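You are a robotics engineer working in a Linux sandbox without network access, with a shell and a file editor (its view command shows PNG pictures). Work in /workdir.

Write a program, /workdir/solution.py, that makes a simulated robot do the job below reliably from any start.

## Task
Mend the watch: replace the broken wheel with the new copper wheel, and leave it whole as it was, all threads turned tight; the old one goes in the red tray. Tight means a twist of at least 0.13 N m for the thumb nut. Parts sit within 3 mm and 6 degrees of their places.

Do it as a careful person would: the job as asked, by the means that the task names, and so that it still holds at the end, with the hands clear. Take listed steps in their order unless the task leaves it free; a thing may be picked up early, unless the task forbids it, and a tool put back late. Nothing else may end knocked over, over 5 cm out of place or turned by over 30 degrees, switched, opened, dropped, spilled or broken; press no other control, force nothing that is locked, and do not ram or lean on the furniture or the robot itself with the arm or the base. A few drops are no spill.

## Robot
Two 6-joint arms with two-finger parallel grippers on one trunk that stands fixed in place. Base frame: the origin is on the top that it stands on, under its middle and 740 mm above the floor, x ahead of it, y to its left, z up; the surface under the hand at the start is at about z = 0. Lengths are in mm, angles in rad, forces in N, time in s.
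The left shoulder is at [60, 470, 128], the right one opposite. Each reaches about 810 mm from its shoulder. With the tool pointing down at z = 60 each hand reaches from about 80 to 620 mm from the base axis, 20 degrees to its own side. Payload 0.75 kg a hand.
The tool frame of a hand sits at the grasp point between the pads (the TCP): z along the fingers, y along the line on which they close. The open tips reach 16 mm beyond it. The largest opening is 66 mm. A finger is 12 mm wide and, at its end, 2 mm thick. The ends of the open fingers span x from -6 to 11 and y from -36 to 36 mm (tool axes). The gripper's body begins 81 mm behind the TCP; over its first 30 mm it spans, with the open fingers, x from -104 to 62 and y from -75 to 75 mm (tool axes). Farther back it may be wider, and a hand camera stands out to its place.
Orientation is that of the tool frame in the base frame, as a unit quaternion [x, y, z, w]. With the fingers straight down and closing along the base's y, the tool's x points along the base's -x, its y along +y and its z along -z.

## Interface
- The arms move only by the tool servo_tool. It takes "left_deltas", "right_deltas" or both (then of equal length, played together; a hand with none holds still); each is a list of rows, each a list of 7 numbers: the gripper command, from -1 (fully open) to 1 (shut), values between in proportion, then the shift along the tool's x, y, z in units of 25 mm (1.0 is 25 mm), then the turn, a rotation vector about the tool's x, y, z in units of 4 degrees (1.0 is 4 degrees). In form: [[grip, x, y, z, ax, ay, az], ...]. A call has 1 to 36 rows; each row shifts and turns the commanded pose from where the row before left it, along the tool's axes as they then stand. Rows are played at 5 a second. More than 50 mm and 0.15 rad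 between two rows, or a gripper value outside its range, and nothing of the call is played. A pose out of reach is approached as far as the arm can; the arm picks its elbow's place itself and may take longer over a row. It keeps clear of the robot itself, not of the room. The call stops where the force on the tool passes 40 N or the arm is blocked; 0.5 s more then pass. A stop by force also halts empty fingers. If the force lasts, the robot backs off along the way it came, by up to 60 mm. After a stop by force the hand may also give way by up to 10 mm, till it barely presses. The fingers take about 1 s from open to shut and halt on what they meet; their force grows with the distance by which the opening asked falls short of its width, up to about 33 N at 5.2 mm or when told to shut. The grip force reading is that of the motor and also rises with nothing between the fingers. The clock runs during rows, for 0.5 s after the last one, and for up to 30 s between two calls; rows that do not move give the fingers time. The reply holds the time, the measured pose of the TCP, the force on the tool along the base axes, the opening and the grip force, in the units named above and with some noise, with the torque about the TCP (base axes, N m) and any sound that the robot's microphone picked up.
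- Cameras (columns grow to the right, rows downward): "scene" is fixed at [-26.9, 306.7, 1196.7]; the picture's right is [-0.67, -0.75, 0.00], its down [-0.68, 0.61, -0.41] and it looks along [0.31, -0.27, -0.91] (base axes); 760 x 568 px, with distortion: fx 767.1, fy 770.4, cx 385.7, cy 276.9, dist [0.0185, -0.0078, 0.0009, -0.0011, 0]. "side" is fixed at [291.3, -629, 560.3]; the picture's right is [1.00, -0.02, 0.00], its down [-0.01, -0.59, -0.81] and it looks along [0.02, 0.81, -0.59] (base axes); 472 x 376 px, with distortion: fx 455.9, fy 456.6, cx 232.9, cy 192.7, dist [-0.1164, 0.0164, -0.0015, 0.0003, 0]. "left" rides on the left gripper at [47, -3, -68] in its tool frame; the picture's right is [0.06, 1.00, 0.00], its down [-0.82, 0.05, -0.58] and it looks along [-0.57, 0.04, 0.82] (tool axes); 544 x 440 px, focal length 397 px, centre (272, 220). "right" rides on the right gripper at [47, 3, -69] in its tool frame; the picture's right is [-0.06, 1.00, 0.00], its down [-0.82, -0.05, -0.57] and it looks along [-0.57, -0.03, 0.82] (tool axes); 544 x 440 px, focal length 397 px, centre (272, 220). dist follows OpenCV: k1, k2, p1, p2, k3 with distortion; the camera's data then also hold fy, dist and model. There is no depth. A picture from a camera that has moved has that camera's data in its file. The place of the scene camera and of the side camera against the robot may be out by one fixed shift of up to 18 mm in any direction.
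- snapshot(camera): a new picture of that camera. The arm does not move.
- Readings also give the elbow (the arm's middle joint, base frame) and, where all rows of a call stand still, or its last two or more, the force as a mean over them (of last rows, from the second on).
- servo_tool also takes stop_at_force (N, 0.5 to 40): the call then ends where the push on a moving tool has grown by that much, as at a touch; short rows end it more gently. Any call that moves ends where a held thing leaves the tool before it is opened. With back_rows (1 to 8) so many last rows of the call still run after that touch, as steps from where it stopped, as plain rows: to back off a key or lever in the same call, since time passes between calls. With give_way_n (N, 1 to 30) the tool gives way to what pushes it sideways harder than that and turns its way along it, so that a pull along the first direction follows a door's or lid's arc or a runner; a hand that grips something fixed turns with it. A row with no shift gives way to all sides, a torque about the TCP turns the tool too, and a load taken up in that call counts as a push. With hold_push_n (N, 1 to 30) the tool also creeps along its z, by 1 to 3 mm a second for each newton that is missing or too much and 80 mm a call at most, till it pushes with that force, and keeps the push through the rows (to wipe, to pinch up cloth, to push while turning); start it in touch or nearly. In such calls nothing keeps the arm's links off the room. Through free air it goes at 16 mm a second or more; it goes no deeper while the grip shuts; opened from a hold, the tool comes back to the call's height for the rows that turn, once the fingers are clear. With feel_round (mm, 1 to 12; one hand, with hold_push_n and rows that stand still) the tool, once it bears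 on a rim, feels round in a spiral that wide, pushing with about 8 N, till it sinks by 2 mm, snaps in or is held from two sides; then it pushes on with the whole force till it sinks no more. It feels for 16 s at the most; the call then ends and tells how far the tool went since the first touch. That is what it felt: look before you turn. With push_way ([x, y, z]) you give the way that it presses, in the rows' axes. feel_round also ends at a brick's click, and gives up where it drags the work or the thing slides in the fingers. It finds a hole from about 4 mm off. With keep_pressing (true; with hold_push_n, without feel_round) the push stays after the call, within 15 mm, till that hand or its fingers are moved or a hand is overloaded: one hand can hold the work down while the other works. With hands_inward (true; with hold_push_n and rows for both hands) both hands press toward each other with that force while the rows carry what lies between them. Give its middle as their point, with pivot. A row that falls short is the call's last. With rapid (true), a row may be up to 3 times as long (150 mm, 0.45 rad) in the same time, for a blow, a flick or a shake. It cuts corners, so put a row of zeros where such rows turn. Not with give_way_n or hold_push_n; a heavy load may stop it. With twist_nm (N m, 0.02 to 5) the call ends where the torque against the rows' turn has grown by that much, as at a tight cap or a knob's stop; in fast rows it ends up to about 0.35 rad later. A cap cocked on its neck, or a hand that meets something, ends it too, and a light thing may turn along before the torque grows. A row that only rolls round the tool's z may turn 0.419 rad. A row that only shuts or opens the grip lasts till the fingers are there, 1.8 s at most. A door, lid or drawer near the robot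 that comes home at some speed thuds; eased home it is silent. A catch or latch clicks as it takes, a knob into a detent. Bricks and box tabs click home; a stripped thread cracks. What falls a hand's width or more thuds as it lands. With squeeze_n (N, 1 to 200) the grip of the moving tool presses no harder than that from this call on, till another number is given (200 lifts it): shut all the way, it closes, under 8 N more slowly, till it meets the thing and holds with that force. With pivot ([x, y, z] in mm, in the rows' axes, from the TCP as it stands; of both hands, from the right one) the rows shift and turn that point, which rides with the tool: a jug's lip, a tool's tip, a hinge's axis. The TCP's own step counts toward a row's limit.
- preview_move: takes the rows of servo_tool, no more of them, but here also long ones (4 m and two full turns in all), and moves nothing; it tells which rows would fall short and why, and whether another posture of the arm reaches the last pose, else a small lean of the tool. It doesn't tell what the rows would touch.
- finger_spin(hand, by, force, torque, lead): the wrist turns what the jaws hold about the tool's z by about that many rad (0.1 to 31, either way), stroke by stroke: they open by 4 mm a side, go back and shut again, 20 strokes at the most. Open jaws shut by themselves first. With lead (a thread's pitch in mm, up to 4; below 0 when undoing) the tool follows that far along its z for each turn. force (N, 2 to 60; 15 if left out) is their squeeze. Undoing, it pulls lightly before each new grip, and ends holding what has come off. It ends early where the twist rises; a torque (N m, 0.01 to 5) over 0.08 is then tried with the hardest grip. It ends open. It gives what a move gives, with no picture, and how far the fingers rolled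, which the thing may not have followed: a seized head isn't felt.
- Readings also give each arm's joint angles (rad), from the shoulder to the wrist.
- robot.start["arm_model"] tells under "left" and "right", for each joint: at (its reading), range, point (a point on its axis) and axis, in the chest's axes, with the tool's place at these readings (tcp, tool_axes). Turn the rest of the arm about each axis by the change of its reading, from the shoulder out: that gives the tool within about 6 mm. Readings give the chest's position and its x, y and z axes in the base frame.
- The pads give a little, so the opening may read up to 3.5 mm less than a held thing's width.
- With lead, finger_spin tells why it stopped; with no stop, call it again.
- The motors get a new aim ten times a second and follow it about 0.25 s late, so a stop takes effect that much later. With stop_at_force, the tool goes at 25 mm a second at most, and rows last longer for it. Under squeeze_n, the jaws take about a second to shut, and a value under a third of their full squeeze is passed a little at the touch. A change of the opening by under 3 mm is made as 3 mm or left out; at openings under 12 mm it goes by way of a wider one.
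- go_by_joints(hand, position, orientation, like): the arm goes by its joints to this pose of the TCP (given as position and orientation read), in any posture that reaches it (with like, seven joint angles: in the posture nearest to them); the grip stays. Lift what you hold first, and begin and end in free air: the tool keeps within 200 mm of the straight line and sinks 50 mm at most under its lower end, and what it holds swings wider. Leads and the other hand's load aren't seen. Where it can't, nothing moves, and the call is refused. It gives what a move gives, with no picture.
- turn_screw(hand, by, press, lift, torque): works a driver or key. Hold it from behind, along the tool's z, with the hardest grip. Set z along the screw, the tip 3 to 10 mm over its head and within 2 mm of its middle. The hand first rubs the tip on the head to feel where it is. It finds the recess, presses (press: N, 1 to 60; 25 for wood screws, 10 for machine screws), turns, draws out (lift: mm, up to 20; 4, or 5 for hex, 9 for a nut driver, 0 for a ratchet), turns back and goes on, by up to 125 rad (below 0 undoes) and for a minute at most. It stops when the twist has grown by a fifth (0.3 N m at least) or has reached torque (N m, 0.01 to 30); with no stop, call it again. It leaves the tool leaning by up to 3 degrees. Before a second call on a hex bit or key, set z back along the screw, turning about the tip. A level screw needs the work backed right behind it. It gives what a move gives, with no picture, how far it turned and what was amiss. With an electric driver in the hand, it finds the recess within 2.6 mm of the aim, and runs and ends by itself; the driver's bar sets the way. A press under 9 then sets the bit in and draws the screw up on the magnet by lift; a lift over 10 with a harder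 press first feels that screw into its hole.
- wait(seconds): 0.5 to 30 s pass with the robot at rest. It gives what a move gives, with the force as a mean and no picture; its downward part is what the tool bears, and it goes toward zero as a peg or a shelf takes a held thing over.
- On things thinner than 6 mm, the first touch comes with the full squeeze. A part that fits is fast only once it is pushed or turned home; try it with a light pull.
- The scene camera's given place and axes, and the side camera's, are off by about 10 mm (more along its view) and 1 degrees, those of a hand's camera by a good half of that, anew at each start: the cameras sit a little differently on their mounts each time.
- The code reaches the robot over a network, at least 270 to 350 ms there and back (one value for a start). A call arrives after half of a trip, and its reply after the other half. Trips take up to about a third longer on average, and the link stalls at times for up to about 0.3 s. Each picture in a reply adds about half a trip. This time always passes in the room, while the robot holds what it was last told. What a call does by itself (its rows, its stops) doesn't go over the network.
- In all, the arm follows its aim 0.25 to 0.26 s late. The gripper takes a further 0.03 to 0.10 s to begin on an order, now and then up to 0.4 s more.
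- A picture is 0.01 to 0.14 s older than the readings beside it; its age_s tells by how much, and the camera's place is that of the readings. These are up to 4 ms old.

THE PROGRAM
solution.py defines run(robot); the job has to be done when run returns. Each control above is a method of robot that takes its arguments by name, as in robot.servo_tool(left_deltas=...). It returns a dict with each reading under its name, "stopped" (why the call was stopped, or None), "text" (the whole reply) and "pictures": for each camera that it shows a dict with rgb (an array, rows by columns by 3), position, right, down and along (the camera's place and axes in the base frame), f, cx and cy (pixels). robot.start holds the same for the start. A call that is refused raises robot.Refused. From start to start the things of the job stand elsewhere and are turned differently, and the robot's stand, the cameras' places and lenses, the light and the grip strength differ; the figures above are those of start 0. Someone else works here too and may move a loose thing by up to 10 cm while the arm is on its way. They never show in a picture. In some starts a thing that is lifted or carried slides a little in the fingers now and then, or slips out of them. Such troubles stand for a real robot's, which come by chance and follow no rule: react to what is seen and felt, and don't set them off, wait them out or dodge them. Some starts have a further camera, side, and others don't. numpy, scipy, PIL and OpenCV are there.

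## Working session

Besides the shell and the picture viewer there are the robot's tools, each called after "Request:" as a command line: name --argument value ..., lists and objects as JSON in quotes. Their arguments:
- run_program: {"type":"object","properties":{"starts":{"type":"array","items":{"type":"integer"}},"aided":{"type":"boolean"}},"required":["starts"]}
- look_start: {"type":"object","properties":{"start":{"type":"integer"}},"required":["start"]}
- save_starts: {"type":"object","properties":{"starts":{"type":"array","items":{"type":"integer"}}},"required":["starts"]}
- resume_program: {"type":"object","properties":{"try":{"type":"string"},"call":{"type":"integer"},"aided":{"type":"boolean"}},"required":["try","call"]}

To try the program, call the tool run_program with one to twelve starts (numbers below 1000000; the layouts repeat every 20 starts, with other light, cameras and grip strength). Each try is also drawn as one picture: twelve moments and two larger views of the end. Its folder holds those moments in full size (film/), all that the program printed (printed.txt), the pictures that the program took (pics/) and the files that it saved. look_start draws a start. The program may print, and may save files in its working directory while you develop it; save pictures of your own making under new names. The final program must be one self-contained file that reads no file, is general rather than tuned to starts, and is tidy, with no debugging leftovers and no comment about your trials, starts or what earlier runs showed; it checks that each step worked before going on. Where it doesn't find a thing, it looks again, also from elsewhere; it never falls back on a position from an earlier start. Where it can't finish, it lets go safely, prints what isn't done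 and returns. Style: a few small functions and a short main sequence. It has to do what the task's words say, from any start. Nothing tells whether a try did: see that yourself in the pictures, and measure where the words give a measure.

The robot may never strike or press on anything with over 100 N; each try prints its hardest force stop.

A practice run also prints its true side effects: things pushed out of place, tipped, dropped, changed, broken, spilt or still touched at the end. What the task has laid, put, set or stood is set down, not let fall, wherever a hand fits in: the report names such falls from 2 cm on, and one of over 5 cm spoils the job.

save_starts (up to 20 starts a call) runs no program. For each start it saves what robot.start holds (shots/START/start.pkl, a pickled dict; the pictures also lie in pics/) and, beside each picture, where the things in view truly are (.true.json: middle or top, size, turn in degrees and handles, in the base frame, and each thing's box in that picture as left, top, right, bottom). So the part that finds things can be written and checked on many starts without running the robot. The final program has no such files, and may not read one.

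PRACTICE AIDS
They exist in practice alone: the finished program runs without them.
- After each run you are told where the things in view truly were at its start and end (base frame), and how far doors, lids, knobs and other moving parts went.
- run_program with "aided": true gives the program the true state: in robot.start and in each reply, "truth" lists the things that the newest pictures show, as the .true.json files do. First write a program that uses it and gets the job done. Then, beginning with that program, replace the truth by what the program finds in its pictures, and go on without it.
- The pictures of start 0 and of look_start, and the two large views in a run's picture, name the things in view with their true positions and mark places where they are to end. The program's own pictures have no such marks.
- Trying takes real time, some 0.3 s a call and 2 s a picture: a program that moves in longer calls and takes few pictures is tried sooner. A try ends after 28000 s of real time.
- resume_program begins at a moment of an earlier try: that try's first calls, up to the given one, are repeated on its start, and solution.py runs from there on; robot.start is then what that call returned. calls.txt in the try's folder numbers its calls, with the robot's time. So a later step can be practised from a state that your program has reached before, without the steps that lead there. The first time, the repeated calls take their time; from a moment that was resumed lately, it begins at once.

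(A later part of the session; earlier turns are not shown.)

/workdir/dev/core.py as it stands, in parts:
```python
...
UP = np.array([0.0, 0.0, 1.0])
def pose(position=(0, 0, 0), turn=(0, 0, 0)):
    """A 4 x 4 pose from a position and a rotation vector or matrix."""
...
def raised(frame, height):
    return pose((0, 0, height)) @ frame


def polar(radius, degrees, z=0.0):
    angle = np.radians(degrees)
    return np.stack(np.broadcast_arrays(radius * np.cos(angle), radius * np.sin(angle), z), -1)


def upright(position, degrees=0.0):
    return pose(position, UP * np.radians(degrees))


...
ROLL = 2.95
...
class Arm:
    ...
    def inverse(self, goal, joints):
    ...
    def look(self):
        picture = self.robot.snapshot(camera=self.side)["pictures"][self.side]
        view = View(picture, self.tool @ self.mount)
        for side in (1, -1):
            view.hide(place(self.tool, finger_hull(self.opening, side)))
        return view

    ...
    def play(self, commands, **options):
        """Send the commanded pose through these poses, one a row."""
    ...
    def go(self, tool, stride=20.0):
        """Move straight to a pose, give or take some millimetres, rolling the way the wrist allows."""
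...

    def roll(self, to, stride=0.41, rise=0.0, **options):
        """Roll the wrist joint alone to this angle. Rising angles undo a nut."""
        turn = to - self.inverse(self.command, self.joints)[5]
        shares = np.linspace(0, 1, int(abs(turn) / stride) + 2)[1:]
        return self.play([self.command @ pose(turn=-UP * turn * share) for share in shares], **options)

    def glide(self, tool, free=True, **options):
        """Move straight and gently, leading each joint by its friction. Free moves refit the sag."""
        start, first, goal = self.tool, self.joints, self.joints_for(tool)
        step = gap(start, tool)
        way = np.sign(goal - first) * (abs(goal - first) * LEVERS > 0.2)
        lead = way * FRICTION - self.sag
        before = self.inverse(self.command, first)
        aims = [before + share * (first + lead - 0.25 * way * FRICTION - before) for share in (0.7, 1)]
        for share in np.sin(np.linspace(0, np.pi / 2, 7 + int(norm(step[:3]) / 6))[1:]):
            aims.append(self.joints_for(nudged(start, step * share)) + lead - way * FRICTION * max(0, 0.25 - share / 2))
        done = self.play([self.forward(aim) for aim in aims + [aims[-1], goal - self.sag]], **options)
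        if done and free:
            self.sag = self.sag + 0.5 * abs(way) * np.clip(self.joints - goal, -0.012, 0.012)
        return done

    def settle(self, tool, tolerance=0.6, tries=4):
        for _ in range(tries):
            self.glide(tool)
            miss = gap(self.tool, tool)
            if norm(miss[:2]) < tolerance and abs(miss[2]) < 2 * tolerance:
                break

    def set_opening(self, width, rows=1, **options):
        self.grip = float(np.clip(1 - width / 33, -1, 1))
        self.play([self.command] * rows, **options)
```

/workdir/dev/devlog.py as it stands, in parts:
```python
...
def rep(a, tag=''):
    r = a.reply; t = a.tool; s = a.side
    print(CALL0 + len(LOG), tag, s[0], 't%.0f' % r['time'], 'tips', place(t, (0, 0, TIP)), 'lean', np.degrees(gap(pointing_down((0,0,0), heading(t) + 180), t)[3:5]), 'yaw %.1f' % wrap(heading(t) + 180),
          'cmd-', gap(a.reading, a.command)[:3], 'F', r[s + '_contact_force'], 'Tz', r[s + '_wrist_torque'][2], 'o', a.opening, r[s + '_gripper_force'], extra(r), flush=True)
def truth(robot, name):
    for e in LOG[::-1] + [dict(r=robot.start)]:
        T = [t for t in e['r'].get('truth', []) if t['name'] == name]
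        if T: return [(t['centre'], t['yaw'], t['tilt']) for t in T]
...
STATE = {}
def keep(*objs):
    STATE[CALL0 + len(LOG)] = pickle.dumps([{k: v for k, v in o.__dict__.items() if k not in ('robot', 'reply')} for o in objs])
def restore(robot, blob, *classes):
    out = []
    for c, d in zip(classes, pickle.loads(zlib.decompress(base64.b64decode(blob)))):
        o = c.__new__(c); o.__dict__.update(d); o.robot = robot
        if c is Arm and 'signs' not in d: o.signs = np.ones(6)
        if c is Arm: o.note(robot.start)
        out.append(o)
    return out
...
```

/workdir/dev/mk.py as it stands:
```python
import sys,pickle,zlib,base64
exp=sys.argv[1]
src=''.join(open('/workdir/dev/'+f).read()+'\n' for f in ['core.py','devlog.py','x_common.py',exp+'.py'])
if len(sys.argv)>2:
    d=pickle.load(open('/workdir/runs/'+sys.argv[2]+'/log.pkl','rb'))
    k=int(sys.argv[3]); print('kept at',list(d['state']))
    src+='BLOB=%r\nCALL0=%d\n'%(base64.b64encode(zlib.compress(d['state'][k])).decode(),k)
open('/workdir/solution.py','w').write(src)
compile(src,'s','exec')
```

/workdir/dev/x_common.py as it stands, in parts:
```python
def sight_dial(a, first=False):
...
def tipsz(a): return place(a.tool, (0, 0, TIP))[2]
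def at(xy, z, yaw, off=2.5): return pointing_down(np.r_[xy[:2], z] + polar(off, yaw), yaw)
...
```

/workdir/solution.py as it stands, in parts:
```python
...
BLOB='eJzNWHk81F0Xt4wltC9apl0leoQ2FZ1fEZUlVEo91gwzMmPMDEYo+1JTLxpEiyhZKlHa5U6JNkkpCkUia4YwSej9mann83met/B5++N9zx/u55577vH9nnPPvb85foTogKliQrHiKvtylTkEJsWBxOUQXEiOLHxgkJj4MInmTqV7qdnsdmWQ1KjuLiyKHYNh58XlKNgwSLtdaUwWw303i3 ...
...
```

```bash
cd /workdir; cut -c1-170 runs/010_start0/printed.txt | head -45;  python3 dev/sheet.py runs/010_start0 all 3 1
```

```text
96  l t207 tips [34.57 62.66 42.18] lean [0.28 0.24] yaw -90.1 cmd- [ 0.74 -0.23  0.13] F [0.3, -0.8, 0.0] Tz -0.02 o 34.9 0.0 
98 back l t210 tips [35.4  62.31 42.34] lean [ 0.18 -0.02] yaw 145.9 cmd- [ 0.04  0.07 -0.07] F [3.0, -4.3, 0.9] Tz 0.07 o 34.9 0.0 
100 undo l t215 tips [35.61 61.97 43.32] lean [0.01 0.02] yaw 117.2 cmd- [-0.16  0.37 -1.07] F [0.6, -1.0, 1.7] Tz -0.01 o 19.8 32.9 
[([353.0, 122.0, 46.0], -118.0, 0)]
101 pull l t216 tips [34.72 62.72 43.34] lean [0.28 0.21] yaw 117.2 cmd- [ 0.64 -0.33  6.93] F [0.6, -3.1, -10.0] Tz -0.05 o 19.8 32.7 
[([352.0, 123.0, 46.0], -118.0, 0)]
104 back l t223 tips [34.93 62.59 43.46] lean [0.15 0.14] yaw 145.7 cmd- [ 0.44 -0.23 -0.17] F [0.1, -0.2, -1.0] Tz -0.02 o 32.7 0.0 
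106 undo l t228 tips [34.93 62.3  44.37] lean [0.14 0.04] yaw 117.0 cmd- [ 0.44  0.07 -1.07] F [2.0, -3.2, 0.9] Tz -0.01 o 19.7 33.1 
[([353.0, 123.0, 47.0], -146.0, 0)]
107 pull l t230 tips [34.72 62.29 45.09] lean [0.22 0.16] yaw 117.1 cmd- [0.64 0.07 6.23] F [-1.3, 1.2, -10.9] Tz -0.06 o 19.7 32.7 
[([352.0, 123.0, 47.0], -146.0, 0)]
110 back l t236 tips [34.87 62.77 45.03] lean [0.32 0.1 ] yaw 145.8 cmd- [ 0.44 -0.33 -0.77] F [0.2, -0.4, -1.1] Tz 0.0 o 32.7 0.1 
112 undo l t242 tips [35.17 61.83 46.18] lean [-0.04  0.1 ] yaw 116.9 cmd- [ 0.24  0.47 -1.87] F [1.9, -1.5, 0.4] Tz -0.04 o 19.5 32.8 
[([353.0, 123.0, 47.0], -174.0, 0)]
113 pull l t243 tips [34.43 62.12 47.16] lean [0.29 0.24] yaw 117.3 cmd- [0.84 0.27 5.13] F [0.4, 1.6, -10.2] Tz 0.0 o 19.5 33.4 
[([352.0, 123.0, 49.0], -173.0, 0)]
116 back l t250 tips [34.47 62.08 45.8 ] lean [0.16 0.2 ] yaw 145.9 cmd- [ 0.84  0.27 -0.47] F [-2.3, 3.9, -1.4] Tz 0.02 o 32.5 0.0 
118 undo l t255 tips [34.92 61.87 46.67] lean [0.08 0.15] yaw 117.0 cmd- [ 0.44  0.47 -1.37] F [1.0, -1.9, 1.0] Tz 0.0 o 19.3 32.6 
[([353.0, 123.0, 48.0], 160.0, 0)]
119 pull l t257 tips [34.61 62.11 46.74] lean [0.16 0.21] yaw 117.2 cmd- [0.74 0.27 6.53] F [2.5, -3.2, -9.8] Tz -0.08 o 19.3 33.1 
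[([352.0, 123.0, 49.0], 160.0, 0)]
122 back l t263 tips [35.18 61.94 46.48] lean [0.02 0.06] yaw 145.9 cmd- [ 0.24  0.37 -0.17] F [4.2, -4.1, 0.1] Tz 0.03 o 33.3 0.0 
124 undo l t268 tips [35.03 61.83 47.41] lean [-0.    0.12] yaw 117.1 cmd- [ 0.34  0.47 -1.07] F [-2.0, 1.5, 0.2] Tz -0.03 o 19.3 32.8 
[([353.0, 123.0, 49.0], 132.0, 0)]
125 pull l t270 tips [34.47 62.22 48.62] lean [0.19 0.35] yaw 117.2 cmd- [0.84 0.07 5.73] F [-1.0, 0.6, -12.0] Tz -0.06 o 19.3 33.7 
[([352.0, 123.0, 50.0], 132.0, 0)]
128 back l t276 tips [35.62 62.5  48.12] lean [0.15 0.02] yaw 145.6 cmd- [-0.26 -0.13 -0.87] F [4.4, -6.9, 0.7] Tz 0.03 o 33.3 0.0 
130 undo l t282 tips [34.85 61.81 48.74] lean [-0.   -0.03] yaw 117.1 cmd- [ 0.54  0.47 -1.47] F [5.8, -5.8, 4.4] Tz 0.0 o 19.3 33.0 
[([352.0, 123.0, 50.0], 104.0, 0)]
131 pull l t284 tips [34.67 61.78 49.28] lean [0.04 0.04] yaw 117.4 cmd- [0.64 0.57 6.03] F [0.5, -1.6, -12.1] Tz -0.05 o 19.3 33.0 
[([352.0, 123.0, 51.0], 104.0, 0)]
134 back l t290 tips [36.4  62.7  49.36] lean [-0.06 -0.12] yaw 145.7 cmd- [-0.96 -0.43 -1.07] F [1.6, -2.8, -0.5] Tz -0.03 o 33.3 0.1 
136 undo l t295 tips [35.31 61.53 50.4 ] lean [-0.1   0.02] yaw 116.8 cmd- [ 0.04  0.77 -2.07] F [1.3, -2.2, 0.1] Tz 0.0 o 19.3 33.7 
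[([352.0, 123.0, 51.0], 74.0, 0)]
137 pull l t297 tips [34.17 62.56 52.57] lean [0.37 0.42] yaw 116.9 cmd- [ 1.04 -0.23  3.73] F [-2.1, 3.0, -3.5] Tz -0.03 o 19.3 33.3 
[([351.0, 124.0, 53.0], 74.0, 1)]
140 back l t303 tips [36.06 61.52 51.16] lean [-0.05 -0.11] yaw 145.6 cmd- [-0.66  0.77 -1.87] F [2.6, -4.9, -0.1] Tz -0.01 o 33.3 0.2 
142 undo l t309 tips [35.09 61.57 51.15] lean [-0.    0.05] yaw 117.1 cmd- [ 0.24  0.77 -1.87] F [1.2, -0.8, 0.0] Tz -0.03 o 19.6 33.0 
[([352.0, 123.0, 51.0], 51.0, 0)]
143 pull l t310 tips [34.82 62.12 52.76] lean [0.22 0.25] yaw 117.1 cmd- [0.44 0.17 4.53] F [1.0, -0.3, -4.5] Tz -0.03 o 19.6 32.3 
[([352.0, 123.0, 52.0], 51.0, 0)]
146 back l t317 tips [35.87 61.18 51.59] lean [-0.18 -0.06] yaw 145.5 cmd- [-0.46  1.07 -1.27] F [2.8, -2.8, 0.3] Tz 0.0 o 32.6 0.0 
148 undo l t322 tips [35.62 61.52 52.35] lean [-0.04 -0.03] yaw 116.9 cmd- [-0.26  0.77 -2.07] F [1.7, -1.7, 1.4] Tz 0.04 o 19.5 33.6 
[([352.0, 123.0, 51.0], 22.0, 0)]
149 pull l t324 tips [34.78 62.46 54.23] lean [0.34 0.31] yaw 117.1 cmd- [ 0.44 -0.13  4.03] F [-1.2, 0.6, -2.8] Tz -0.03 o 19.4 32.9 
```

View /workdir/v/s.png

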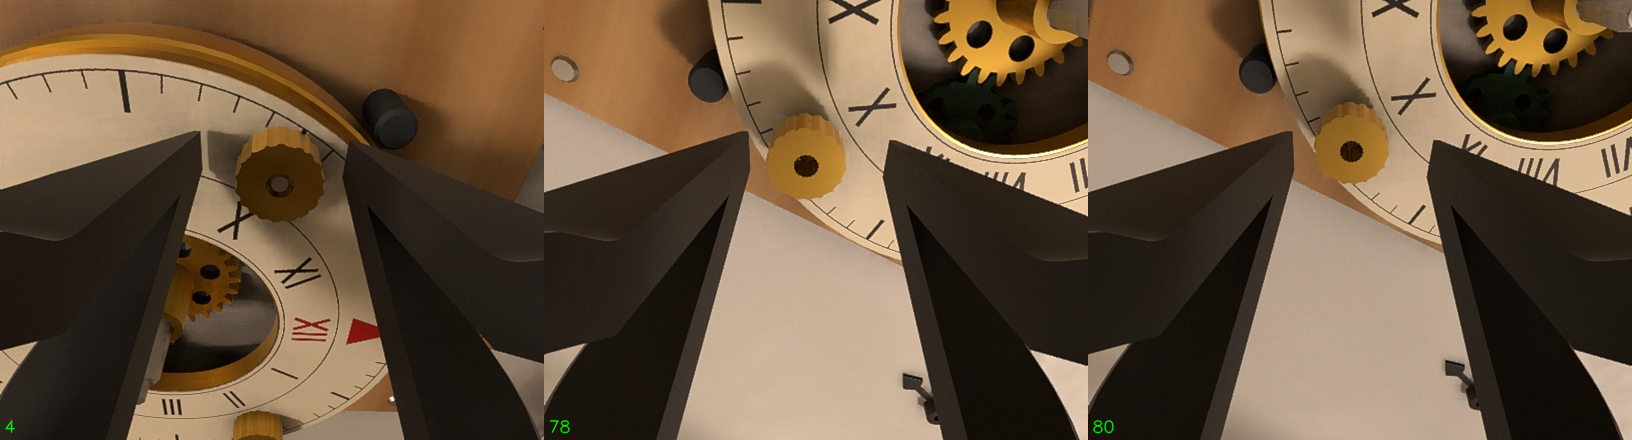

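```bash
cd /workdir; tail -2 runs/010_start0/calls.txt; cat > dev/e8.py <<'EOF'
def nut(robot): return [t for t in truth(robot, 'thumb nut') if t[0][1] > 100]
def main(robot):
    L, R = restore(robot, BLOB, Arm, Arm); a = L
    a.command = a.reading
    P = polar(72, 60)
    a.go(at(P, 66, -90, 0)); sight_dial(a)
    a.settle(at(P, 62, -90, 0)); sight_dial(a)
    a.settle(at(P, 48.5, -90, 0), tries=2); a.set_opening(0); rep(a, 'grip'); sight_dial(a)
    hold = inv(a.tool) @ upright(P + 46 * UP); print('hold', hold[:3, 3])
    for d in ((0, 0), (1, 0), (0, 1.6), (-2.2, 0), (0, -2.8), (0, 0)):
        a.glide(raised(a.tool, 9), free=False)
        a.settle(upright(P + [*d, 53]) @ inv(hold), .4); print(d, 'part', (a.tool @ hold)[:3, 3] - P, nut(robot))
        a.glide(upright(P + [*d, 44]) @ inv(hold), free=False); print('    part', (a.tool @ hold)[:3, 3] - P, nut(robot)); rep(a)
    a.look()
    base = upright(P + [0, 0, 44]) @ inv(hold)
    for k in range(8):
        a.set_opening(33); 
        a.roll(2.9); a.command = raised(a.command, 0 if k == 0 else -0.9)
        a.play([raised(a.command, 0)])
        a.command = a.command
        a.set_opening(0, squeeze_n=10); rep(a, 'grip')
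        ok = a.roll(-2.9, twist_nm=0.08); rep(a, 'turn'); print(nut(robot))
        a.play([raised(a.command, -0.9)])
        if not ok: break
    a.set_opening(33); a.roll(2.0); a.set_opening(0, squeeze_n=200); rep(a, 'hard')
    for k in range(14):
        a.play([a.command @ pose(turn=UP * .015)] * 1); rep(a, 'tw %.3f' % (a.inverse(a.command, a.joints) - a.joints)[5]); print(nut(robot))
    for k in range(6):
        a.play([a.command @ pose(turn=UP * .1)] * 1); rep(a, 'tw %.3f' % (a.inverse(a.command, a.joints) - a.joints)[5]); print(nut(robot))
    a.set_opening(33); a.glide(raised(a.tool, 20)); a.look()
EOF
sed -i 's/; a.command = raised(a.command, 0 if k == 0 else -0.9)//; /a.play(\[raised(a.command, 0)\])/d; /a.command = a.command/d; /a.command = a.reading/d' dev/e8.py; python3 dev/mk.py e8 010_start0 173
```

```text
172 373.9 s servo_tool
173 374.2 s snapshot
kept at [169, 173]
```

Request:
resume_program --try "010_start0" --call 173 --aided true

```text
start 0: the program ran to its end; ended at 622 s after 107 calls; force stops 0; side effects: none; picture: runs/011_start0/film.png
truly, at the start (base frame, mm): brass centre wheel middle [318.0, 60.0, 27.0], turned -90.0 degrees; copper wheel middle [145.0, -134.0, 9.0], turned -156.0 degrees; small steel wheel middle [298.0, 25.0, 21.0], turned 71.0 degrees; dial ring middle [318.0, 60.0, 36.0], turned -90.0 degrees; short hour hand middle [309.0, 44.0, 46.0], turned 150.0 degrees; long minute hand middle [343.0, 60.0, 56.0], turned -90.0 degrees; thumb nut middle [354.0, -2.0, 45.0], turned -90.0 degrees; thumb nut middle [354.0, 122.0, 45.0], turned -90.0 degrees; thumb nut middle [246.0, 60.0, 45.0], turned -90.0 degrees; centre cap middle [318.0, 60.0, 68.0], turned -90.0 degrees; broken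 wheel middle [307.0, 103.0, 21.0], turned -66.0 degrees; watch scrap top [321.0, -151.0, 4.0], turned 2.0 degrees; watch case middle [358.0, 60.0, 38.0], turned -90.0 degrees; red tray middle [321.0, -151.0, 10.0], turned 2.0 degrees; leaflet middle [621.0, 91.0, 133.0], turned -87.0 degrees; green plug middle [407.0, 518.0, 6.0], turned -90.0 degrees
truly, at the end (base frame, mm): brass centre wheel middle [317.0, 61.0, 27.0], turned -90.0 degrees; copper wheel middle [145.0, -134.0, 9.0], turned -156.0 degrees; small steel wheel middle [297.0, 26.0, 21.0], turned 71.0 degrees; dial ring middle [318.0, 61.0, 36.0], turned -90.0 degrees; short hour hand middle [188.0, 253.0, 5.0], turned -111.0 degrees; long minute hand middle [195.0, 201.0, 5.0], turned -90.0 degrees; thumb nut middle [353.0, -2.0, 45.0], turned -90.0 degrees; thumb nut middle [354.0, 123.0, 45.0], turned -97.0 degrees; thumb nut middle [246.0, 61.0, 45.0], turned -90.0 degrees; centre cap middle [180.0, 150.0, 6.0], turned -90.0 degrees; broken wheel middle [306.0, 103.0, 21.0], turned -66.0 degrees; watch scrap top [321.0, -151.0, 4.0], turned 2.0 degrees; watch case middle [357.0, 61.0, 38.0], turned -90.0 degrees; leaflet middle [621.0, 91.0, 133.0], turned -87.0 degrees; red tray middle [321.0, -151.0, 10.0], turned 2.0 degrees; green plug middle [407.0, 518.0, 6.0], turned -90.0 degrees
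 F [-0.2, 0.7, -0.6] Tz 0.25 o 19.8 32.8 
[([354.0, 123.0, 45.0], -86.0, 0)]
264 tw -0.033 l t602 tips [37.69 63.47 43.97] lean [-0.34 -0.15] yaw 62.3 cmd- [0.11 0.46 1.21] F [-4.1, 4.1, -0.1] Tz 0.23 o 19.8 33.3 
[([354.0, 123.0, 45.0], -87.0, 0)]
265 tw -0.040 l t604 tips [37.72 63.4  43.88] lean [-0.33 -0.17] yaw 61.8 cmd- [0.11 0.56 1.31] F [0.2, 0.3, 1.3] Tz 0.24 o 19.8 32.9 
[([354.0, 123.0, 45.0], -87.0, 0)]
266 tw -0.039 l t605 tips [37.7  63.43 43.87] lean [-0.31 -0.16] yaw 60.9 cmd- [0.11 0.56 1.31] F [1.4, 1.0, 0.8] Tz 0.23 o 19.8 32.7 
[([354.0, 123.0, 45.0], -87.0, 0)]
267 tw -0.036 l t606 tips [37.8  63.51 43.87] lean [-0.3  -0.18] yaw 59.9 cmd- [0.01 0.46 1.31] F [0.0, -1.1, 1.4] Tz 0.27 o 19.8 33.0 
[([354.0, 123.0, 45.0], -88.0, 0)]
268 tw -0.035 l t607 tips [37.78 63.44 43.84] lean [-0.29 -0.2 ] yaw 58.9 cmd- [0.01 0.56 1.31] F [2.8, -3.1, 3.0] Tz 0.25 o 19.8 32.4 
[([354.0, 123.0, 45.0], -88.0, 0)]
269 tw -0.041 l t608 tips [37.93 63.41 43.86] lean [-0.33 -0.22] yaw 58.4 cmd- [-0.09  0.56  1.31] F [3.1, -2.8, 3.1] Tz 0.27 o 19.8 33.6 
[([354.0, 123.0, 45.0], -88.0, 0)]
270 tw -0.036 l t609 tips [37.93 63.49 43.86] lean [-0.32 -0.24] yaw 57.3 cmd- [-0.09  0.46  1.31] F [3.2, -3.2, 2.5] Tz 0.23 o 19.8 32.8 
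[([354.0, 123.0, 45.0], -88.0, 0)]
271 tw -0.023 l t610 tips [38.11 63.53 43.9 ] lean [-0.44 -0.1 ] yaw 55.8 cmd- [-0.29  0.36  1.31] F [0.6, -0.4, 0.6] Tz 0.15 o 19.7 32.4 
[([354.0, 123.0, 45.0], -89.0, 0)]
272 tw -0.029 l t611 tips [38.54 63.97 43.97] lean [-0.37 -0.18] yaw 50.5 cmd- [-0.69 -0.04  1.21] F [-3.1, 3.9, 0.6] Tz 0.08 o 19.5 32.8 
[([354.0, 123.0, 45.0], -89.0, 0)]
273 tw -0.041 l t612 tips [38.86 64.16 44.06] lean [-0.37 -0.21] yaw 45.5 cmd- [-0.99 -0.24  1.11] F [-0.9, 4.7, 0.3] Tz 0.23 o 19.4 33.6 
[([354.0, 123.0, 45.0], -89.0, 0)]
274 tw -0.043 l t613 tips [39.58 64.33 44.07] lean [-0.36 -0.27] yaw 39.9 cmd- [-1.69 -0.44  1.11] F [-1.2, 2.5, -0.7] Tz 0.36 o 19.5 33.7 
[([354.0, 123.0, 45.0], -93.0, 0)]
275 tw -0.048 l t614 tips [39.98 64.24 44.09] lean [-0.41 -0.31] yaw 34.5 cmd- [-2.09 -0.34  1.11] F [1.6, -0.8, -1.4] Tz 0.42 o 19.5 33.2 
[([354.0, 123.0, 45.0], -96.0, 0)]
276 tw -0.049 l t616 tips [40.29 63.99 43.97] lean [-0.45 -0.37] yaw 28.8 cmd- [-2.39 -0.04  1.21] F [1.2, -0.8, 0.1] Tz 0.39 o 19.7 33.6 
[([354.0, 123.0, 45.0], -97.0, 0)]
277 tw -0.038 l t617 tips [40.5  63.55 43.98] lean [-0.56 -0.43] yaw 22.4 cmd- [-2.59  0.36  1.21] F [3.6, -4.0, -0.4] Tz 0.27 o 19.9 32.6 
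[([354.0, 123.0, 45.0], -97.0, 0)]
```

```bash
cd /workdir; sed 's/lean \[[^]]*\]//' runs/011_start0/printed.txt | cut -c1-260 | head -72
```

```text
   sight 1 0.90 250 [ 0.16 -0.93 -0.12 -0.01  0.02 -0.11]
   sight 6 0.90 245 [ 0.11 -0.13 -0.18  0.01  0.02  0.  ]
183 grip l t402 tips [35.69 62.86 49.22]  yaw -90.2 cmd- [ 1.46 -1.46  2.49] F [-2.6, 2.7, -0.1] Tz -0.05 o 19.3 33.4 
   sight 10 0.78 171 [-0.08 -0.22  0.11 -0.01  0.04 -0.04]
hold [-0.37  0.39 19.32]
(0, 0) part [-0.29  0.09 53.3 ] [([353.0, 123.0, 58.0], -75.0, 0)]
    part [ 0.77 -0.28 45.94] [([354.0, 123.0, 51.0], -75.0, 0)]
188  l t414 tips [36.4  62.45 49.26]  yaw -90.5 cmd- [ 0.2  -0.71  0.64] F [1.9, -1.8, 6.2] Tz -0.01 o 19.3 32.9 
(1, 0) part [ 0.49  0.37 51.6 ] [([354.0, 123.0, 56.0], -75.0, 0)]
    part [ 0.4   0.53 45.83] [([353.0, 123.0, 51.0], -75.0, 0)]
194  l t432 tips [36.01 63.26 49.15]  yaw -90.4 cmd- [ 0.62 -1.02  1.09] F [0.4, -0.7, 2.0] Tz 0.01 o 19.3 33.3 
(0, 1.6) part [ 0.12  1.25 54.49] [([353.0, 124.0, 59.0], -75.0, 0)]
    part [ 0.28  0.59 46.01] [([353.0, 123.0, 51.0], -75.0, 0)]
200  l t450 tips [35.88 63.35 49.32]  yaw -90.1 cmd- [ 0.28 -0.82  0.69] F [-1.3, 3.1, -0.3] Tz 0.03 o 19.3 33.0 
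(-2.2, 0) part [-1.98 -0.41 53.39] [([351.0, 122.0, 57.0], -75.0, 2)]
    part [ 0.13 -1.22 47.31] [([353.0, 123.0, 51.0], -75.0, 0)]
206  l t467 tips [35.71 61.56 50.62]  yaw -90.3 cmd- [-1.61 -0.69 -1.08] F [-3.0, 3.2, -3.2] Tz -0.02 o 19.3 33.1 
(0, -2.8) part [-1.33 -1.5  53.92] [([352.0, 122.0, 57.0], -75.0, 1)]
    part [ 0.4  -3.04 49.3 ] [([353.0, 121.0, 53.0], -75.0, 3)]
212  l t485 tips [36.01 59.72 52.62]  yaw -90.4 cmd- [ 0.59 -1.72 -3.32] F [-6.4, 7.8, 3.5] Tz -0.01 o 19.3 33.0 
(0, 0) part [-0.73 -0.04 53.53] [([352.0, 124.0, 57.0], -75.0, 3)]
    part [-0.26 -0.99 47.11] [([353.0, 123.0, 51.0], -75.0, 0)]
218  l t503 tips [35.35 61.75 50.42]  yaw -90.3 cmd- [ 1.27  0.04 -1.2 ] F [2.7, -3.1, 7.6] Tz -0.03 o 19.3 32.7 
222 grip l t510 tips [36.2  61.16 49.86]  yaw 117.3 cmd- [ 0.47  0.54 -0.6 ] F [-0.4, 1.2, 0.9] Tz -0.04 o 19.9 9.6 
223 turn l t515 tips [36.22 61.57 49.1 ]  yaw 145.6 cmd- [0.47 0.14 0.2 ] F [1.0, -1.9, 0.2] Tz 0.01 o 19.9 9.2 
[([353.0, 123.0, 50.0], -47.0, 0)]
227 grip l t523 tips [35.83 61.44 48.48]  yaw 117.3 cmd- [ 0.87  0.24 -0.1 ] F [-1.1, 2.2, -0.9] Tz -0.01 o 19.9 9.5 
228 turn l t527 tips [35.87 61.86 47.97]  yaw 145.6 cmd- [ 0.87 -0.16  0.4 ] F [1.4, -1.3, 0.6] Tz 0.07 o 19.9 8.5 
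[([353.0, 123.0, 49.0], -18.0, 0)]
232 grip l t535 tips [35.61 61.9  47.76]  yaw 117.5 cmd- [ 1.07 -0.16 -0.3 ] F [-1.6, 1.5, -0.7] Tz 0.01 o 19.9 9.3 
233 turn l t540 tips [36.08 61.94 47.16]  yaw 145.9 cmd- [ 0.67 -0.26  0.3 ] F [-1.8, 3.3, -0.6] Tz 0.04 o 19.9 9.0 
[([353.0, 123.0, 48.0], 11.0, 0)]
237 grip l t548 tips [35.94 61.96 47.18]  yaw 117.2 cmd- [ 0.77 -0.26 -0.6 ] F [-1.9, 2.3, 0.0] Tz 0.02 o 19.9 9.4 
238 turn l t552 tips [35.83 61.72 46.57]  yaw 145.9 cmd- [ 0.87  0.04 -0.  ] F [1.5, -2.4, -0.1] Tz 0.03 o 19.9 8.9 
[([353.0, 123.0, 47.0], 41.0, 0)]
242 grip l t560 tips [35.88 61.32 46.66]  yaw 117.6 cmd- [ 0.77  0.44 -1.  ] F [-4.7, 6.0, 0.5] Tz -0.01 o 19.9 9.7 
243 turn l t565 tips [36.19 61.47 45.9 ]  yaw 145.6 cmd- [ 0.57  0.24 -0.2 ] F [1.6, -1.4, 0.2] Tz 0.04 o 19.9 9.2 
[([353.0, 123.0, 46.0], 70.0, 0)]
247 grip l t573 tips [36.16 61.23 45.59]  yaw 117.4 cmd- [ 0.57  0.54 -0.8 ] F [-1.5, 1.2, -0.3] Tz 0.01 o 19.9 9.0 
248 turn l t577 tips [36.47 61.83 45.11]  yaw 146.0 cmd- [ 0.27 -0.16 -0.3 ] F [5.1, -5.7, 1.1] Tz 0.06 o 19.9 9.1 
[([353.0, 123.0, 45.0], 101.0, 0)]
252 grip l t585 tips [36.32 61.55 44.77]  yaw 117.5 cmd- [ 0.47  0.14 -0.9 ] F [-1.1, 2.6, -0.7] Tz 0.01 o 19.9 9.3 
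253 turn l t589 tips [36.69 64.99 44.12]  yaw -81.4 cmd- [ 1.01 -0.94  1.91] F [-2.9, 4.5, 0.7] Tz -0.15 o 19.6 8.2 stopped in row 10 (left hand): the torque grew by the amount asked; the commanded pose is now the measured one
[([355.0, 122.0, 45.0], -83.0, 0)]
257 hard l t595 tips [37.96 63.26 43.86]  yaw 66.6 cmd- [-0.09  0.66  1.31] F [2.1, -2.3, 1.8] Tz 0.02 o 19.8 33.3 
258 tw -0.016 l t596 tips [37.96 63.25 43.87]  yaw 66.5 cmd- [-0.09  0.66  1.31] F [2.8, -4.0, 1.4] Tz 0.08 o 19.8 33.2 
[([355.0, 122.0, 45.0], -83.0, 0)]
259 tw -0.029 l t597 tips [37.96 63.3  43.86]  yaw 66.4 cmd- [-0.09  0.66  1.31] F [2.6, -3.9, 1.8] Tz 0.21 o 19.8 32.7 
[([355.0, 122.0, 45.0], -83.0, 0)]
260 tw -0.032 l t598 tips [37.97 63.26 43.85]  yaw 65.7 cmd- [-0.09  0.66  1.31] F [3.1, -3.5, 2.7] Tz 0.2 o 19.8 32.6 
[([355.0, 122.0, 45.0], -84.0, 0)]
261 tw -0.036 l t599 tips [38.06 63.29 43.88]  yaw 65.1 cmd- [-0.19  0.66  1.31] F [2.8, -3.5, 0.3] Tz 0.24 o 19.8 33.0 
[([355.0, 122.0, 45.0], -84.0, 0)]
262 tw -0.033 l t600 tips [37.61 63.5  43.96]  yaw 64.0 cmd- [0.21 0.46 1.21] F [-4.9, 6.5, 0.2] Tz 0.17 o 19.8 33.2 
[([354.0, 123.0, 45.0], -85.0, 0)]
263 tw -0.036 l t602 tips [37.59 63.54 43.85]  yaw 63.3 cmd- [0.21 0.46 1.31] F [-0.2, 0.7, -0.6] Tz 0.25 o 19.8 32.8 
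[([354.0, 123.0, 45.0], -86.0, 0)]
264 tw -0.033 l t602 tips [37.69 63.47 43.97]  yaw 62.3 cmd- [0.11 0.46 1.21] F [-4.1, 4.1, -0.1] Tz 0.23 o 19.8 33.3 
[([354.0, 123.0, 45.0], -87.0, 0)]
265 tw -0.040 l t604 tips [37.72 63.4  43.88]  yaw 61.8 cmd- [0.11 0.56 1.31] F [0.2, 0.3, 1.3] Tz 0.24 o 19.8 32.9 
[([354.0, 123.0, 45.0], -87.0, 0)]
266 tw -0.039 l t605 tips [37.7  63.43 43.87]  yaw 60.9 cmd- [0.11 0.56 1.31] F [1.4, 1.0, 0.8] Tz 0.23 o 19.8 32.7 
[([354.0, 123.0, 45.0], -87.0, 0)]
267 tw -0.036 l t606 tips [37.8  63.51 43.87]  yaw 59.9 cmd- [0.01 0.46 1.31] F [0.0, -1.1, 1.4] Tz 0.27 o 19.8 33.0 
[([354.0, 123.0, 45.0], -88.0, 0)]
268 tw -0.035 l t607 tips [37.78 63.44 43.84]  yaw 58.9 cmd- [0.01 0.56 1.31] F [2.8, -3.1, 3.0] Tz 0.25 o 19.8 32.4 
[([354.0, 123.0, 45.0], -88.0, 0)]
269 tw -0.041 l t608 tips [37.93 63.41 43.86]  yaw 58.4 cmd- [-0.09  0.56  1.31] F [3.1, -2.8, 3.1] Tz 0.27 o 19.8 33.6 
[([354.0, 123.0, 45.0], -88.0, 0)]
270 tw -0.036 l t609 tips [37.93 63.49 43.86]  yaw 57.3 cmd- [-0.09  0.46  1.31] F [3.2, -3.2, 2.5] Tz 0.23 o 19.8 32.8 
[([354.0, 123.0, 45.0], -88.0, 0)]
271 tw -0.023 l t610 tips [38.11 63.53 43.9 ]  yaw 55.8 cmd- [-0.29  0.36  1.31] F [0.6, -0.4, 0.6] Tz 0.15 o 19.7 32.4 
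```

```bash
cd /workdir; python3 - <<'EOF'
s=open('dev/core.py').read()
a=s.index('    def roll(self'); b=s.index('    def glide')
s=s[:a]+'''    def roll(self, to, opening, stride=0.41, rise=0.0, **options):
        """Set the fingers, then roll the wrist joint alone to this angle. Rising angles undo a nut."""
        self.grip = 1 - opening / 33
        turn = to - self.inverse(self.command, self.joints)[5]
        commands = [self.command @ pose(turn=-UP * angle) for angle in np.linspace(0, turn, int(abs(turn) / stride) + 2)]
        return self.play(commands + [raised(commands[-1], rise)], **options)

'''+s[b:]
open('dev/core.py','w').write(s)
EOF
cat > dev/e9.py <<'EOF'
def main(robot):
    L, R = restore(robot, BLOB, Arm, Arm); a = L
    name = 'thumb nut'
    for deg, spot, yaw in ((60, (-200, 100), -90), (180, (-200, 150), 0), (-60, (-200, 200), 90)):
        P = polar(72, deg); robot.tag = 'nut%d' % deg
        a.grip = 1 - 35 / 33
        a.go(raised(a.tool, 90 - tipsz(a)))
        a.go(at(P, 90, yaw, 0)); sight_dial(a)
        a.go(at(P, 62, yaw, 0)); sight_dial(a)
        a.settle(at(P, 55 + 6 * (deg == 60), yaw, 0))
        a.settle(at(P, 43 + 6 * (deg == 60), yaw, 0), tries=2); rep(a, 'at')
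        if deg == 60: a.set_opening(0)
        else:
            for k in range(7):
                a.roll(-ROLL, 33); a.roll(ROLL, 0, rise=.93)
            rep(a, 'undone'); print(truth(robot, name))
        a.glide(raised(a.tool, 12), free=False); rep(a, 'lift'); a.look(); print(truth(robot, name))
        a.go(raised(a.tool, 90 - tipsz(a)))
        a.go(at(spot, 90, 0)); a.go(at(spot, 20, 0)); a.look()
        a.glide(at(spot, 7, 0)); a.glide(at(spot, 0, 0), free=False); rep(a, 'down'); a.set_opening(35)
        a.glide(raised(a.tool, 20)); a.look()
    a.go(raised(a.tool, 80)); a.look()
    robot.tag = 'dial'; a.grip = -1
    a.go(at((0, 63), 100, 0)); sight_dial(a)
    a.go(at((0, 63), 55, 0)); sight_dial(a)
    a.settle(at((0, 63), 46, 0)); a.settle(at((0, 63), 34, 0), tries=2); rep(a, 'at')
    keep(L, R)
    a.set_opening(0); rep(a, 'shut'); a.look()
    for h in (6, 8, 12, 22):
        a.glide(raised(a.tool, h), free=False); rep(a, 'lift'); a.look(); print(truth(robot, 'dial ring'))
    keep(L, R)
    a.go(at((0, 275), 85, 0)); a.look(); a.go(at((0, 275), 20, 0)); a.glide(at((0, 275), 7, 0)); rep(a); print(truth(robot, 'dial ring'))
    a.glide(at((0, 275), -1, 0), free=False); rep(a, 'down'); a.look(); a.set_opening(66); print(truth(robot, 'dial ring'))
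    a.glide(raised(a.tool, 20)); a.go(raised(a.tool, 90)); a.look()
    robot.tag = 'open'
    for P, z, yaw in (((-20, 0), 140, 0), ((0, 0), 95, 0), ((0, 20), 95, -90), ((0, 20), 95, 90), ((10, 30), 95, -170), ((-11, 43), 60, 0), ((-11, 43), 60, -76)):
        a.go(at(P, max(z, 95), yaw)); a.go(at(P, z, yaw)); a.look()
    print(a.reply.get('truth'))
    keep(L, R); print(list(STATE))
EOF
python3 dev/mk.py e9 010_start0 173
```

```text
kept at [169, 173]
```

Request:
resume_program --try "010_start0" --call 173 --aided true

```text
start 0: the program ran to its end; ended at 762 s after 147 calls; force stops 0; side effects: none; picture: runs/012_start0/film.png
truly, at the start (base frame, mm): brass centre wheel middle [318.0, 60.0, 27.0], turned -90.0 degrees; copper wheel middle [145.0, -134.0, 9.0], turned -156.0 degrees; small steel wheel middle [298.0, 25.0, 21.0], turned 71.0 degrees; dial ring middle [318.0, 60.0, 36.0], turned -90.0 degrees; short hour hand middle [309.0, 44.0, 46.0], turned 150.0 degrees; long minute hand middle [343.0, 60.0, 56.0], turned -90.0 degrees; thumb nut middle [354.0, -2.0, 45.0], turned -90.0 degrees; thumb nut middle [354.0, 122.0, 45.0], turned -90.0 degrees; thumb nut middle [246.0, 60.0, 45.0], turned -90.0 degrees; centre cap middle [318.0, 60.0, 68.0], turned -90.0 degrees; broken wheel middle [307.0, 103.0, 21.0], turned -66.0 degrees; watch scrap top [321.0, -151.0, 4.0], turned 2.0 degrees; watch case middle [358.0, 60.0, 38.0], turned -90.0 degrees; red tray middle [321.0, -151.0, 10.0], turned 2.0 degrees; leaflet middle [621.0, 91.0, 133.0], turned -87.0 degrees; green plug middle [407.0, 518.0, 6.0], turned -90.0 degrees
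truly, at the end (base frame, mm): brass centre wheel middle [318.0, 59.0, 27.0], turned -90.0 degrees; copper wheel middle [145.0, -134.0, 9.0], turned -156.0 degrees; small steel wheel middle [298.0, 24.0, 21.0], turned 72.0 degrees; dial pillar middle [354.0, -4.0, 22.0], turned -91.0 degrees; dial ring middle [317.0, 57.0, 48.0], turned -89.0 degrees; short hour hand middle [188.0, 253.0, 5.0], turned -111.0 degrees; long minute hand middle [195.0, 201.0, 5.0], turned -90.0 degrees; thumb nut middle [354.0, -3.0, 49.0], turned 16.0 degrees; thumb nut middle [120.0, 153.0, 5.0], turned 15.0 degrees; thumb nut middle [121.0, 211.0, 5.0], turned 2.0 degrees; centre cap middle [180.0, 150.0, 6.0], turned -90.0 degrees; broken wheel middle [306.0, 101.0, 21.0], turned -66.0 degrees; watch scrap top [321.0, -151.0, 4.0], turned 2.0 degrees; watch case middle [358.0, 59.0, 38.0], turned -90.0 degrees; red tray middle [321.0, -151.0, 10.0], turned 2.0 degrees; leaflet middle [621.0, 91.0, 133.0], turned -87.0 degrees

293  l t704 tips [  0.96 274.82   6.36] lean [-0.18  0.11] yaw -0.1 cmd- [2.21 0.02 3.58] F [-1.1, 0.2, -2.8] Tz -0.03 o 0.0 26.1 
[([317.0, 57.0, 48.0], -89.0, 8)]
294 down l t708 tips [  1.76 275.24  -0.15] lean [-0.13 -0.15] yaw 0.1 cmd- [ 2.3  -0.34  2.42] F [-3.3, 1.6, 2.8] Tz 0.02 o 0.0 25.6 
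[([317.0, 57.0, 48.0], -89.0, 8)]
[{'name': 'brass centre wheel', 'centre': [318.0, 59.0, 27.0], 'size': [52.0, 52.0, 29.0], 'yaw': -90.0, 'tilt': 0, 'foot_top_z': [12.0, 41.0]}, {'name': 'copper wheel', 'centre': [145.0, -134.0, 9.0], 'size': [44.0, 44.0, 17.0], 'yaw': -156.0, 'tilt': 0, 'foot_top_z': [0.0, 17.0]}, {'name': 'small steel wheel', 'centre': [298.0, 24.0, 21.0], 'size': [36.0, 36.0, 17.0], 'yaw': 72.0, 'tilt': 0, 'foot_top_z': [12.0, 29.0]}, {'name': 'dial ring', 'centre': [317.0, 57.0, 48.0], 'size': [171.0, 173.0, 8.0], 'yaw': -89.0, 'tilt': 8, 'foot_top_z': [27.0, 69.0]}, {'name': 'short hour hand', 'centre': [188.0, 253.0, 5.0], 'size': [19.0, 55.0, 10.0], 'yaw': -111.0, 'tilt': 0, 'foot_top_z': [0.0, 10.0]}, {'name': 'long minute hand', 'centre': [195.0, 201.0, 5.0], 'size': [19.0, 68.0, 10.0], 'yaw': -90.0, 'tilt': 0, 'foot_top_z': [0.0, 10.0]}, {'name': 'thumb nut', 'centre': [354.0, -3.0, 49.0], 'size': [21.0, 21.0, 10.0], 'yaw': 16.0, 'tilt': 0, 'foot_top_z': [44.0, 54.0]}, {'name': 'thumb nut', 'centre': [120.0, 153.0, 5.0], 'size': [21.0, 21.0, 10.0], 'yaw': 15.0, 'tilt': 0, 'foot_top_z': [0.0, 10.0]}, {'name': 'thumb nut', 'centre': [121.0, 211.0, 5.0], 'size': [21.0, 21.0, 10.0], 'yaw': 2.0, 'tilt': 0, 'foot_top_z': [0.0, 10.0]}, {'name': 'centre cap', 'centre': [180.0, 150.0, 6.0], 'size': [16.0, 16.0, 12.0], 'yaw': -90.0, 'tilt': 0, 'foot_top_z': [0.0, 12.0]}, {'name': 'broken wheel', 'centre': [306.0, 101.0, 21.0], 'size': [44.0, 44.0, 17.0], 'yaw': -66.0, 'tilt': 0, 'foot_top_z': [12.0, 29.0]}, {'name': 'watch scrap', 'top': [321.0, -151.0, 4.0], 'size': [94.0, 74.0], 'yaw': 2.0}, {'name': 'watch case', 'centre': [358.0, 59.0, 38.0], 'size': [178.0, 258.0, 60.0], 'yaw': -90.0, 'tilt': 0, 'foot_top_z': [8.0, 68.0]}, {'name': 'red tray', 'centre':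 [321.0, -151.0, 10.0], 'size': [100.0, 80.0, 20.0], 'yaw': 2.0, 'tilt': 0, 'foot_top_z': [0.0, 20.0]}, {'name': 'leaflet', 'centre': [621.0, 91.0, 133.0], 'size': [420.0, 193.0, 265.0], 'yaw': -87.0, 'tilt': 0, 'foot_top_z': [0.0, 265.0]}, {'name': 'green plug', 'centre': [407.0, 518.0, 6.0], 'size': [12.0, 12.0, 50.0], 'yaw': -90.0, 'tilt': 90, 'foot_top_z': [0.0, 12.0]}]
[279, 289, 320]
```

```bash
cd /workdir; grep -v "^\[{" runs/012_start0/printed.txt | cut -c1-210 | head -48;  python3 dev/sheet.py runs/012_start0; python3 dev/sheet.py runs/012_start0 66:116 4 .7
```

```text
   sight 2 0.91 279 [ 0.46 -0.53 -0.16  0.01  0.04 -0.08]
   sight 4 0.90 262 [-0.17 -0.56 -0.32 -0.05 -0.02  0.  ]
184 at l t403 tips [35.68 62.17 49.12] lean [0.03 0.07] yaw -90.3 cmd- [ 1.07 -0.01  1.57] F [-3.3, 3.3, -0.6] Tz -0.07 o 36.0 0.2 
186 lift l t408 tips [37.6  61.34 59.75] lean [ 0.01 -0.01] yaw -90.4 cmd- [-0.59  1.05  3.34] F [5.2, -6.7, -0.1] Tz 0.03 o 19.3 33.5 
[([354.0, -2.0, 45.0], -90.0, 0), ([355.0, 122.0, 61.0], -76.0, 0), ([245.0, 60.0, 45.0], -90.0, 0)]
193 down l t423 tips [-195.72   99.47    2.77] lean [-0.34 -0.27] yaw -0.1 cmd- [-2.03 -1.16 -1.54] F [-0.4, 0.7, 4.4] Tz -0.02 o 19.3 32.9 
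   sight 25 0.96 291 [ 1.07 -2.27  0.62  0.03 -0.13  0.05]
   sight 27 0.95 264 [ 0.16 -0.02  0.02 -0.05  0.02 -0.05]
206 at l t450 tips [-72.32  -0.25  42.73] lean [ 0.12 -0.06] yaw -0.0 cmd- [ 0.11 -0.9   2.52] F [0.8, -0.6, -0.6] Tz 0.05 o 35.3 0.0 
220 undone l t513 tips [-72.14   0.5   49.52] lean [0.1 0. ] yaw 104.4 cmd- [-0.19 -1.7   2.23] F [2.4, -5.6, 3.1] Tz 0.01 o 19.8 32.6 
[([353.0, -2.0, 45.0], -90.0, 0), ([120.0, 153.0, 5.0], 15.0, 0), ([245.0, 60.0, 51.0], 106.0, 0)]
221 lift l t516 tips [-71.76   0.38  60.24] lean [ 0.09 -0.05] yaw 104.4 cmd- [-0.29 -0.81  3.7 ] F [1.7, -2.1, -0.3] Tz 0.03 o 19.8 32.5 
[([353.0, -2.0, 45.0], -90.0, 0), ([120.0, 153.0, 5.0], 15.0, 0), ([245.0, 60.0, 61.0], 106.0, 0)]
228 down l t532 tips [-196.02  149.42    3.48] lean [-0.37 -0.42] yaw 0.2 cmd- [-1.98 -1.43 -2.27] F [0.4, 3.1, 11.9] Tz 0.01 o 19.8 32.8 
   sight 60 0.95 323 [-1.59  1.02 -0.43 -0.07 -0.07  0.23]
   sight 62 0.94 270 [ 0.09 -0.31 -0.16 -0.02 -0.03 -0.07]
242 at l t564 tips [ 35.33 -62.5   43.8 ] lean [0.16 0.  ] yaw 89.7 cmd- [0.8  1.16 6.28] F [-1.6, 3.3, -2.3] Tz -0.01 o 34.8 0.2 
256 undone l t626 tips [ 35.8  -62.39  54.2 ] lean [-0.09 -0.17] yaw -106.4 cmd- [0.5  1.24 6.68] F [-0.7, 0.7, 0.3] Tz 0.0 o 0.0 25.3 stopped in row 7 (left hand): the held thing left the tool; the commanded p
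[([353.0, -2.0, 49.0], 15.0, 0), ([120.0, 153.0, 5.0], 15.0, 0), ([121.0, 211.0, 5.0], 2.0, 0)]
257 lift l t630 tips [ 35.67 -62.39  65.28] lean [ 0.02 -0.11] yaw -106.3 cmd- [0.62 1.24 7.57] F [6.4, -9.2, 2.4] Tz 0.04 o 0.0 25.8 
[([353.0, -2.0, 49.0], 15.0, 0), ([120.0, 153.0, 5.0], 15.0, 0), ([121.0, 211.0, 5.0], 2.0, 0)]
264 down l t645 tips [-198.42  201.91   -0.32] lean [-0.05 -0.13] yaw -0.4 cmd- [-0.02  0.16  1.7 ] F [0.1, -1.7, 0.1] Tz -0.08 o 0.0 26.2 
   sight 97 0.99 179 [ 1.05 -1.24 -0.1   0.21  0.24 -0.07]
   sight 99 0.99 175 [-0.12  0.26  0.03 -0.   -0.01 -0.04]
279 at l t678 tips [ 1.86 63.87 34.09] lean [0.05 0.02] yaw 0.1 cmd- [ 1.07 -0.39  4.4 ] F [0.1, -1.7, -0.2] Tz -0.05 o 66.0 0.2 
280 shut l t680 tips [ 1.48 63.38 34.35] lean [-0.14  0.17] yaw 0.4 cmd- [1.47 0.01 4.2 ] F [-0.4, 0.5, -1.4] Tz 0.1 o 44.6 33.4 
282 lift l t684 tips [ 1.4  63.22 37.94] lean [-0.01  0.28] yaw 0.6 cmd- [0.75 0.23 6.82] F [1.4, -1.6, -2.5] Tz 0.0 o 44.5 33.0 
[([317.0, 61.0, 39.0], -90.0, 1)]
284 lift l t687 tips [ 1.35 62.97 42.47] lean [0.29 0.55] yaw 0.8 cmd- [0.67 0.41 7.87] F [6.2, -9.0, -4.3] Tz 0.13 o 44.5 33.0 
[([317.0, 61.0, 43.0], -90.0, 3)]
286 lift l t691 tips [ 1.87 62.26 48.81] lean [0.67 0.81] yaw 1.2 cmd- [ 0.02  0.96 10.05] F [2.8, -4.5, -6.6] Tz 0.1 o 44.6 32.5 
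[([317.0, 61.0, 46.0], -90.0, 7)]
288 lift l t695 tips [ 0.46 61.9  69.04] lean [0.67 0.98] yaw 1.3 cmd- [0.52 0.22 4.43] F [-1.2, 1.4, -0.7] Tz -0.03 o 0.0 25.4 stopped in row 10 (left hand): the held thing left the tool; the commanded pose is
[([317.0, 57.0, 48.0], -89.0, 8)]
293  l t704 tips [  0.96 274.82   6.36] lean [-0.18  0.11] yaw -0.1 cmd- [2.21 0.02 3.58] F [-1.1, 0.2, -2.8] Tz -0.03 o 0.0 26.1 
[([317.0, 57.0, 48.0], -89.0, 8)]
294 down l t708 tips [  1.76 275.24  -0.15] lean [-0.13 -0.15] yaw 0.1 cmd- [ 2.3  -0.34  2.42] F [-3.3, 1.6, 2.8] Tz 0.02 o 0.0 25.6 
[([317.0, 57.0, 48.0], -89.0, 8)]
[279, 289, 320]
2:nut60 4:nut60 13:nut60 17:nut60 22:nut60 25:nut180 27:nut180 48:nut180 52:nut180 57:nut180 60:nut-60 62:nut-60 84:nut-60 88:nut-60 93:nut-60 95:nut-60 97:dial 99:dial 107:dial 109:dial 111:dial 113:dial 115:dial 117:dial 121:dial 125:dial 128:open 131:open 134:open 137:open 140:open 143:open 146:open
```

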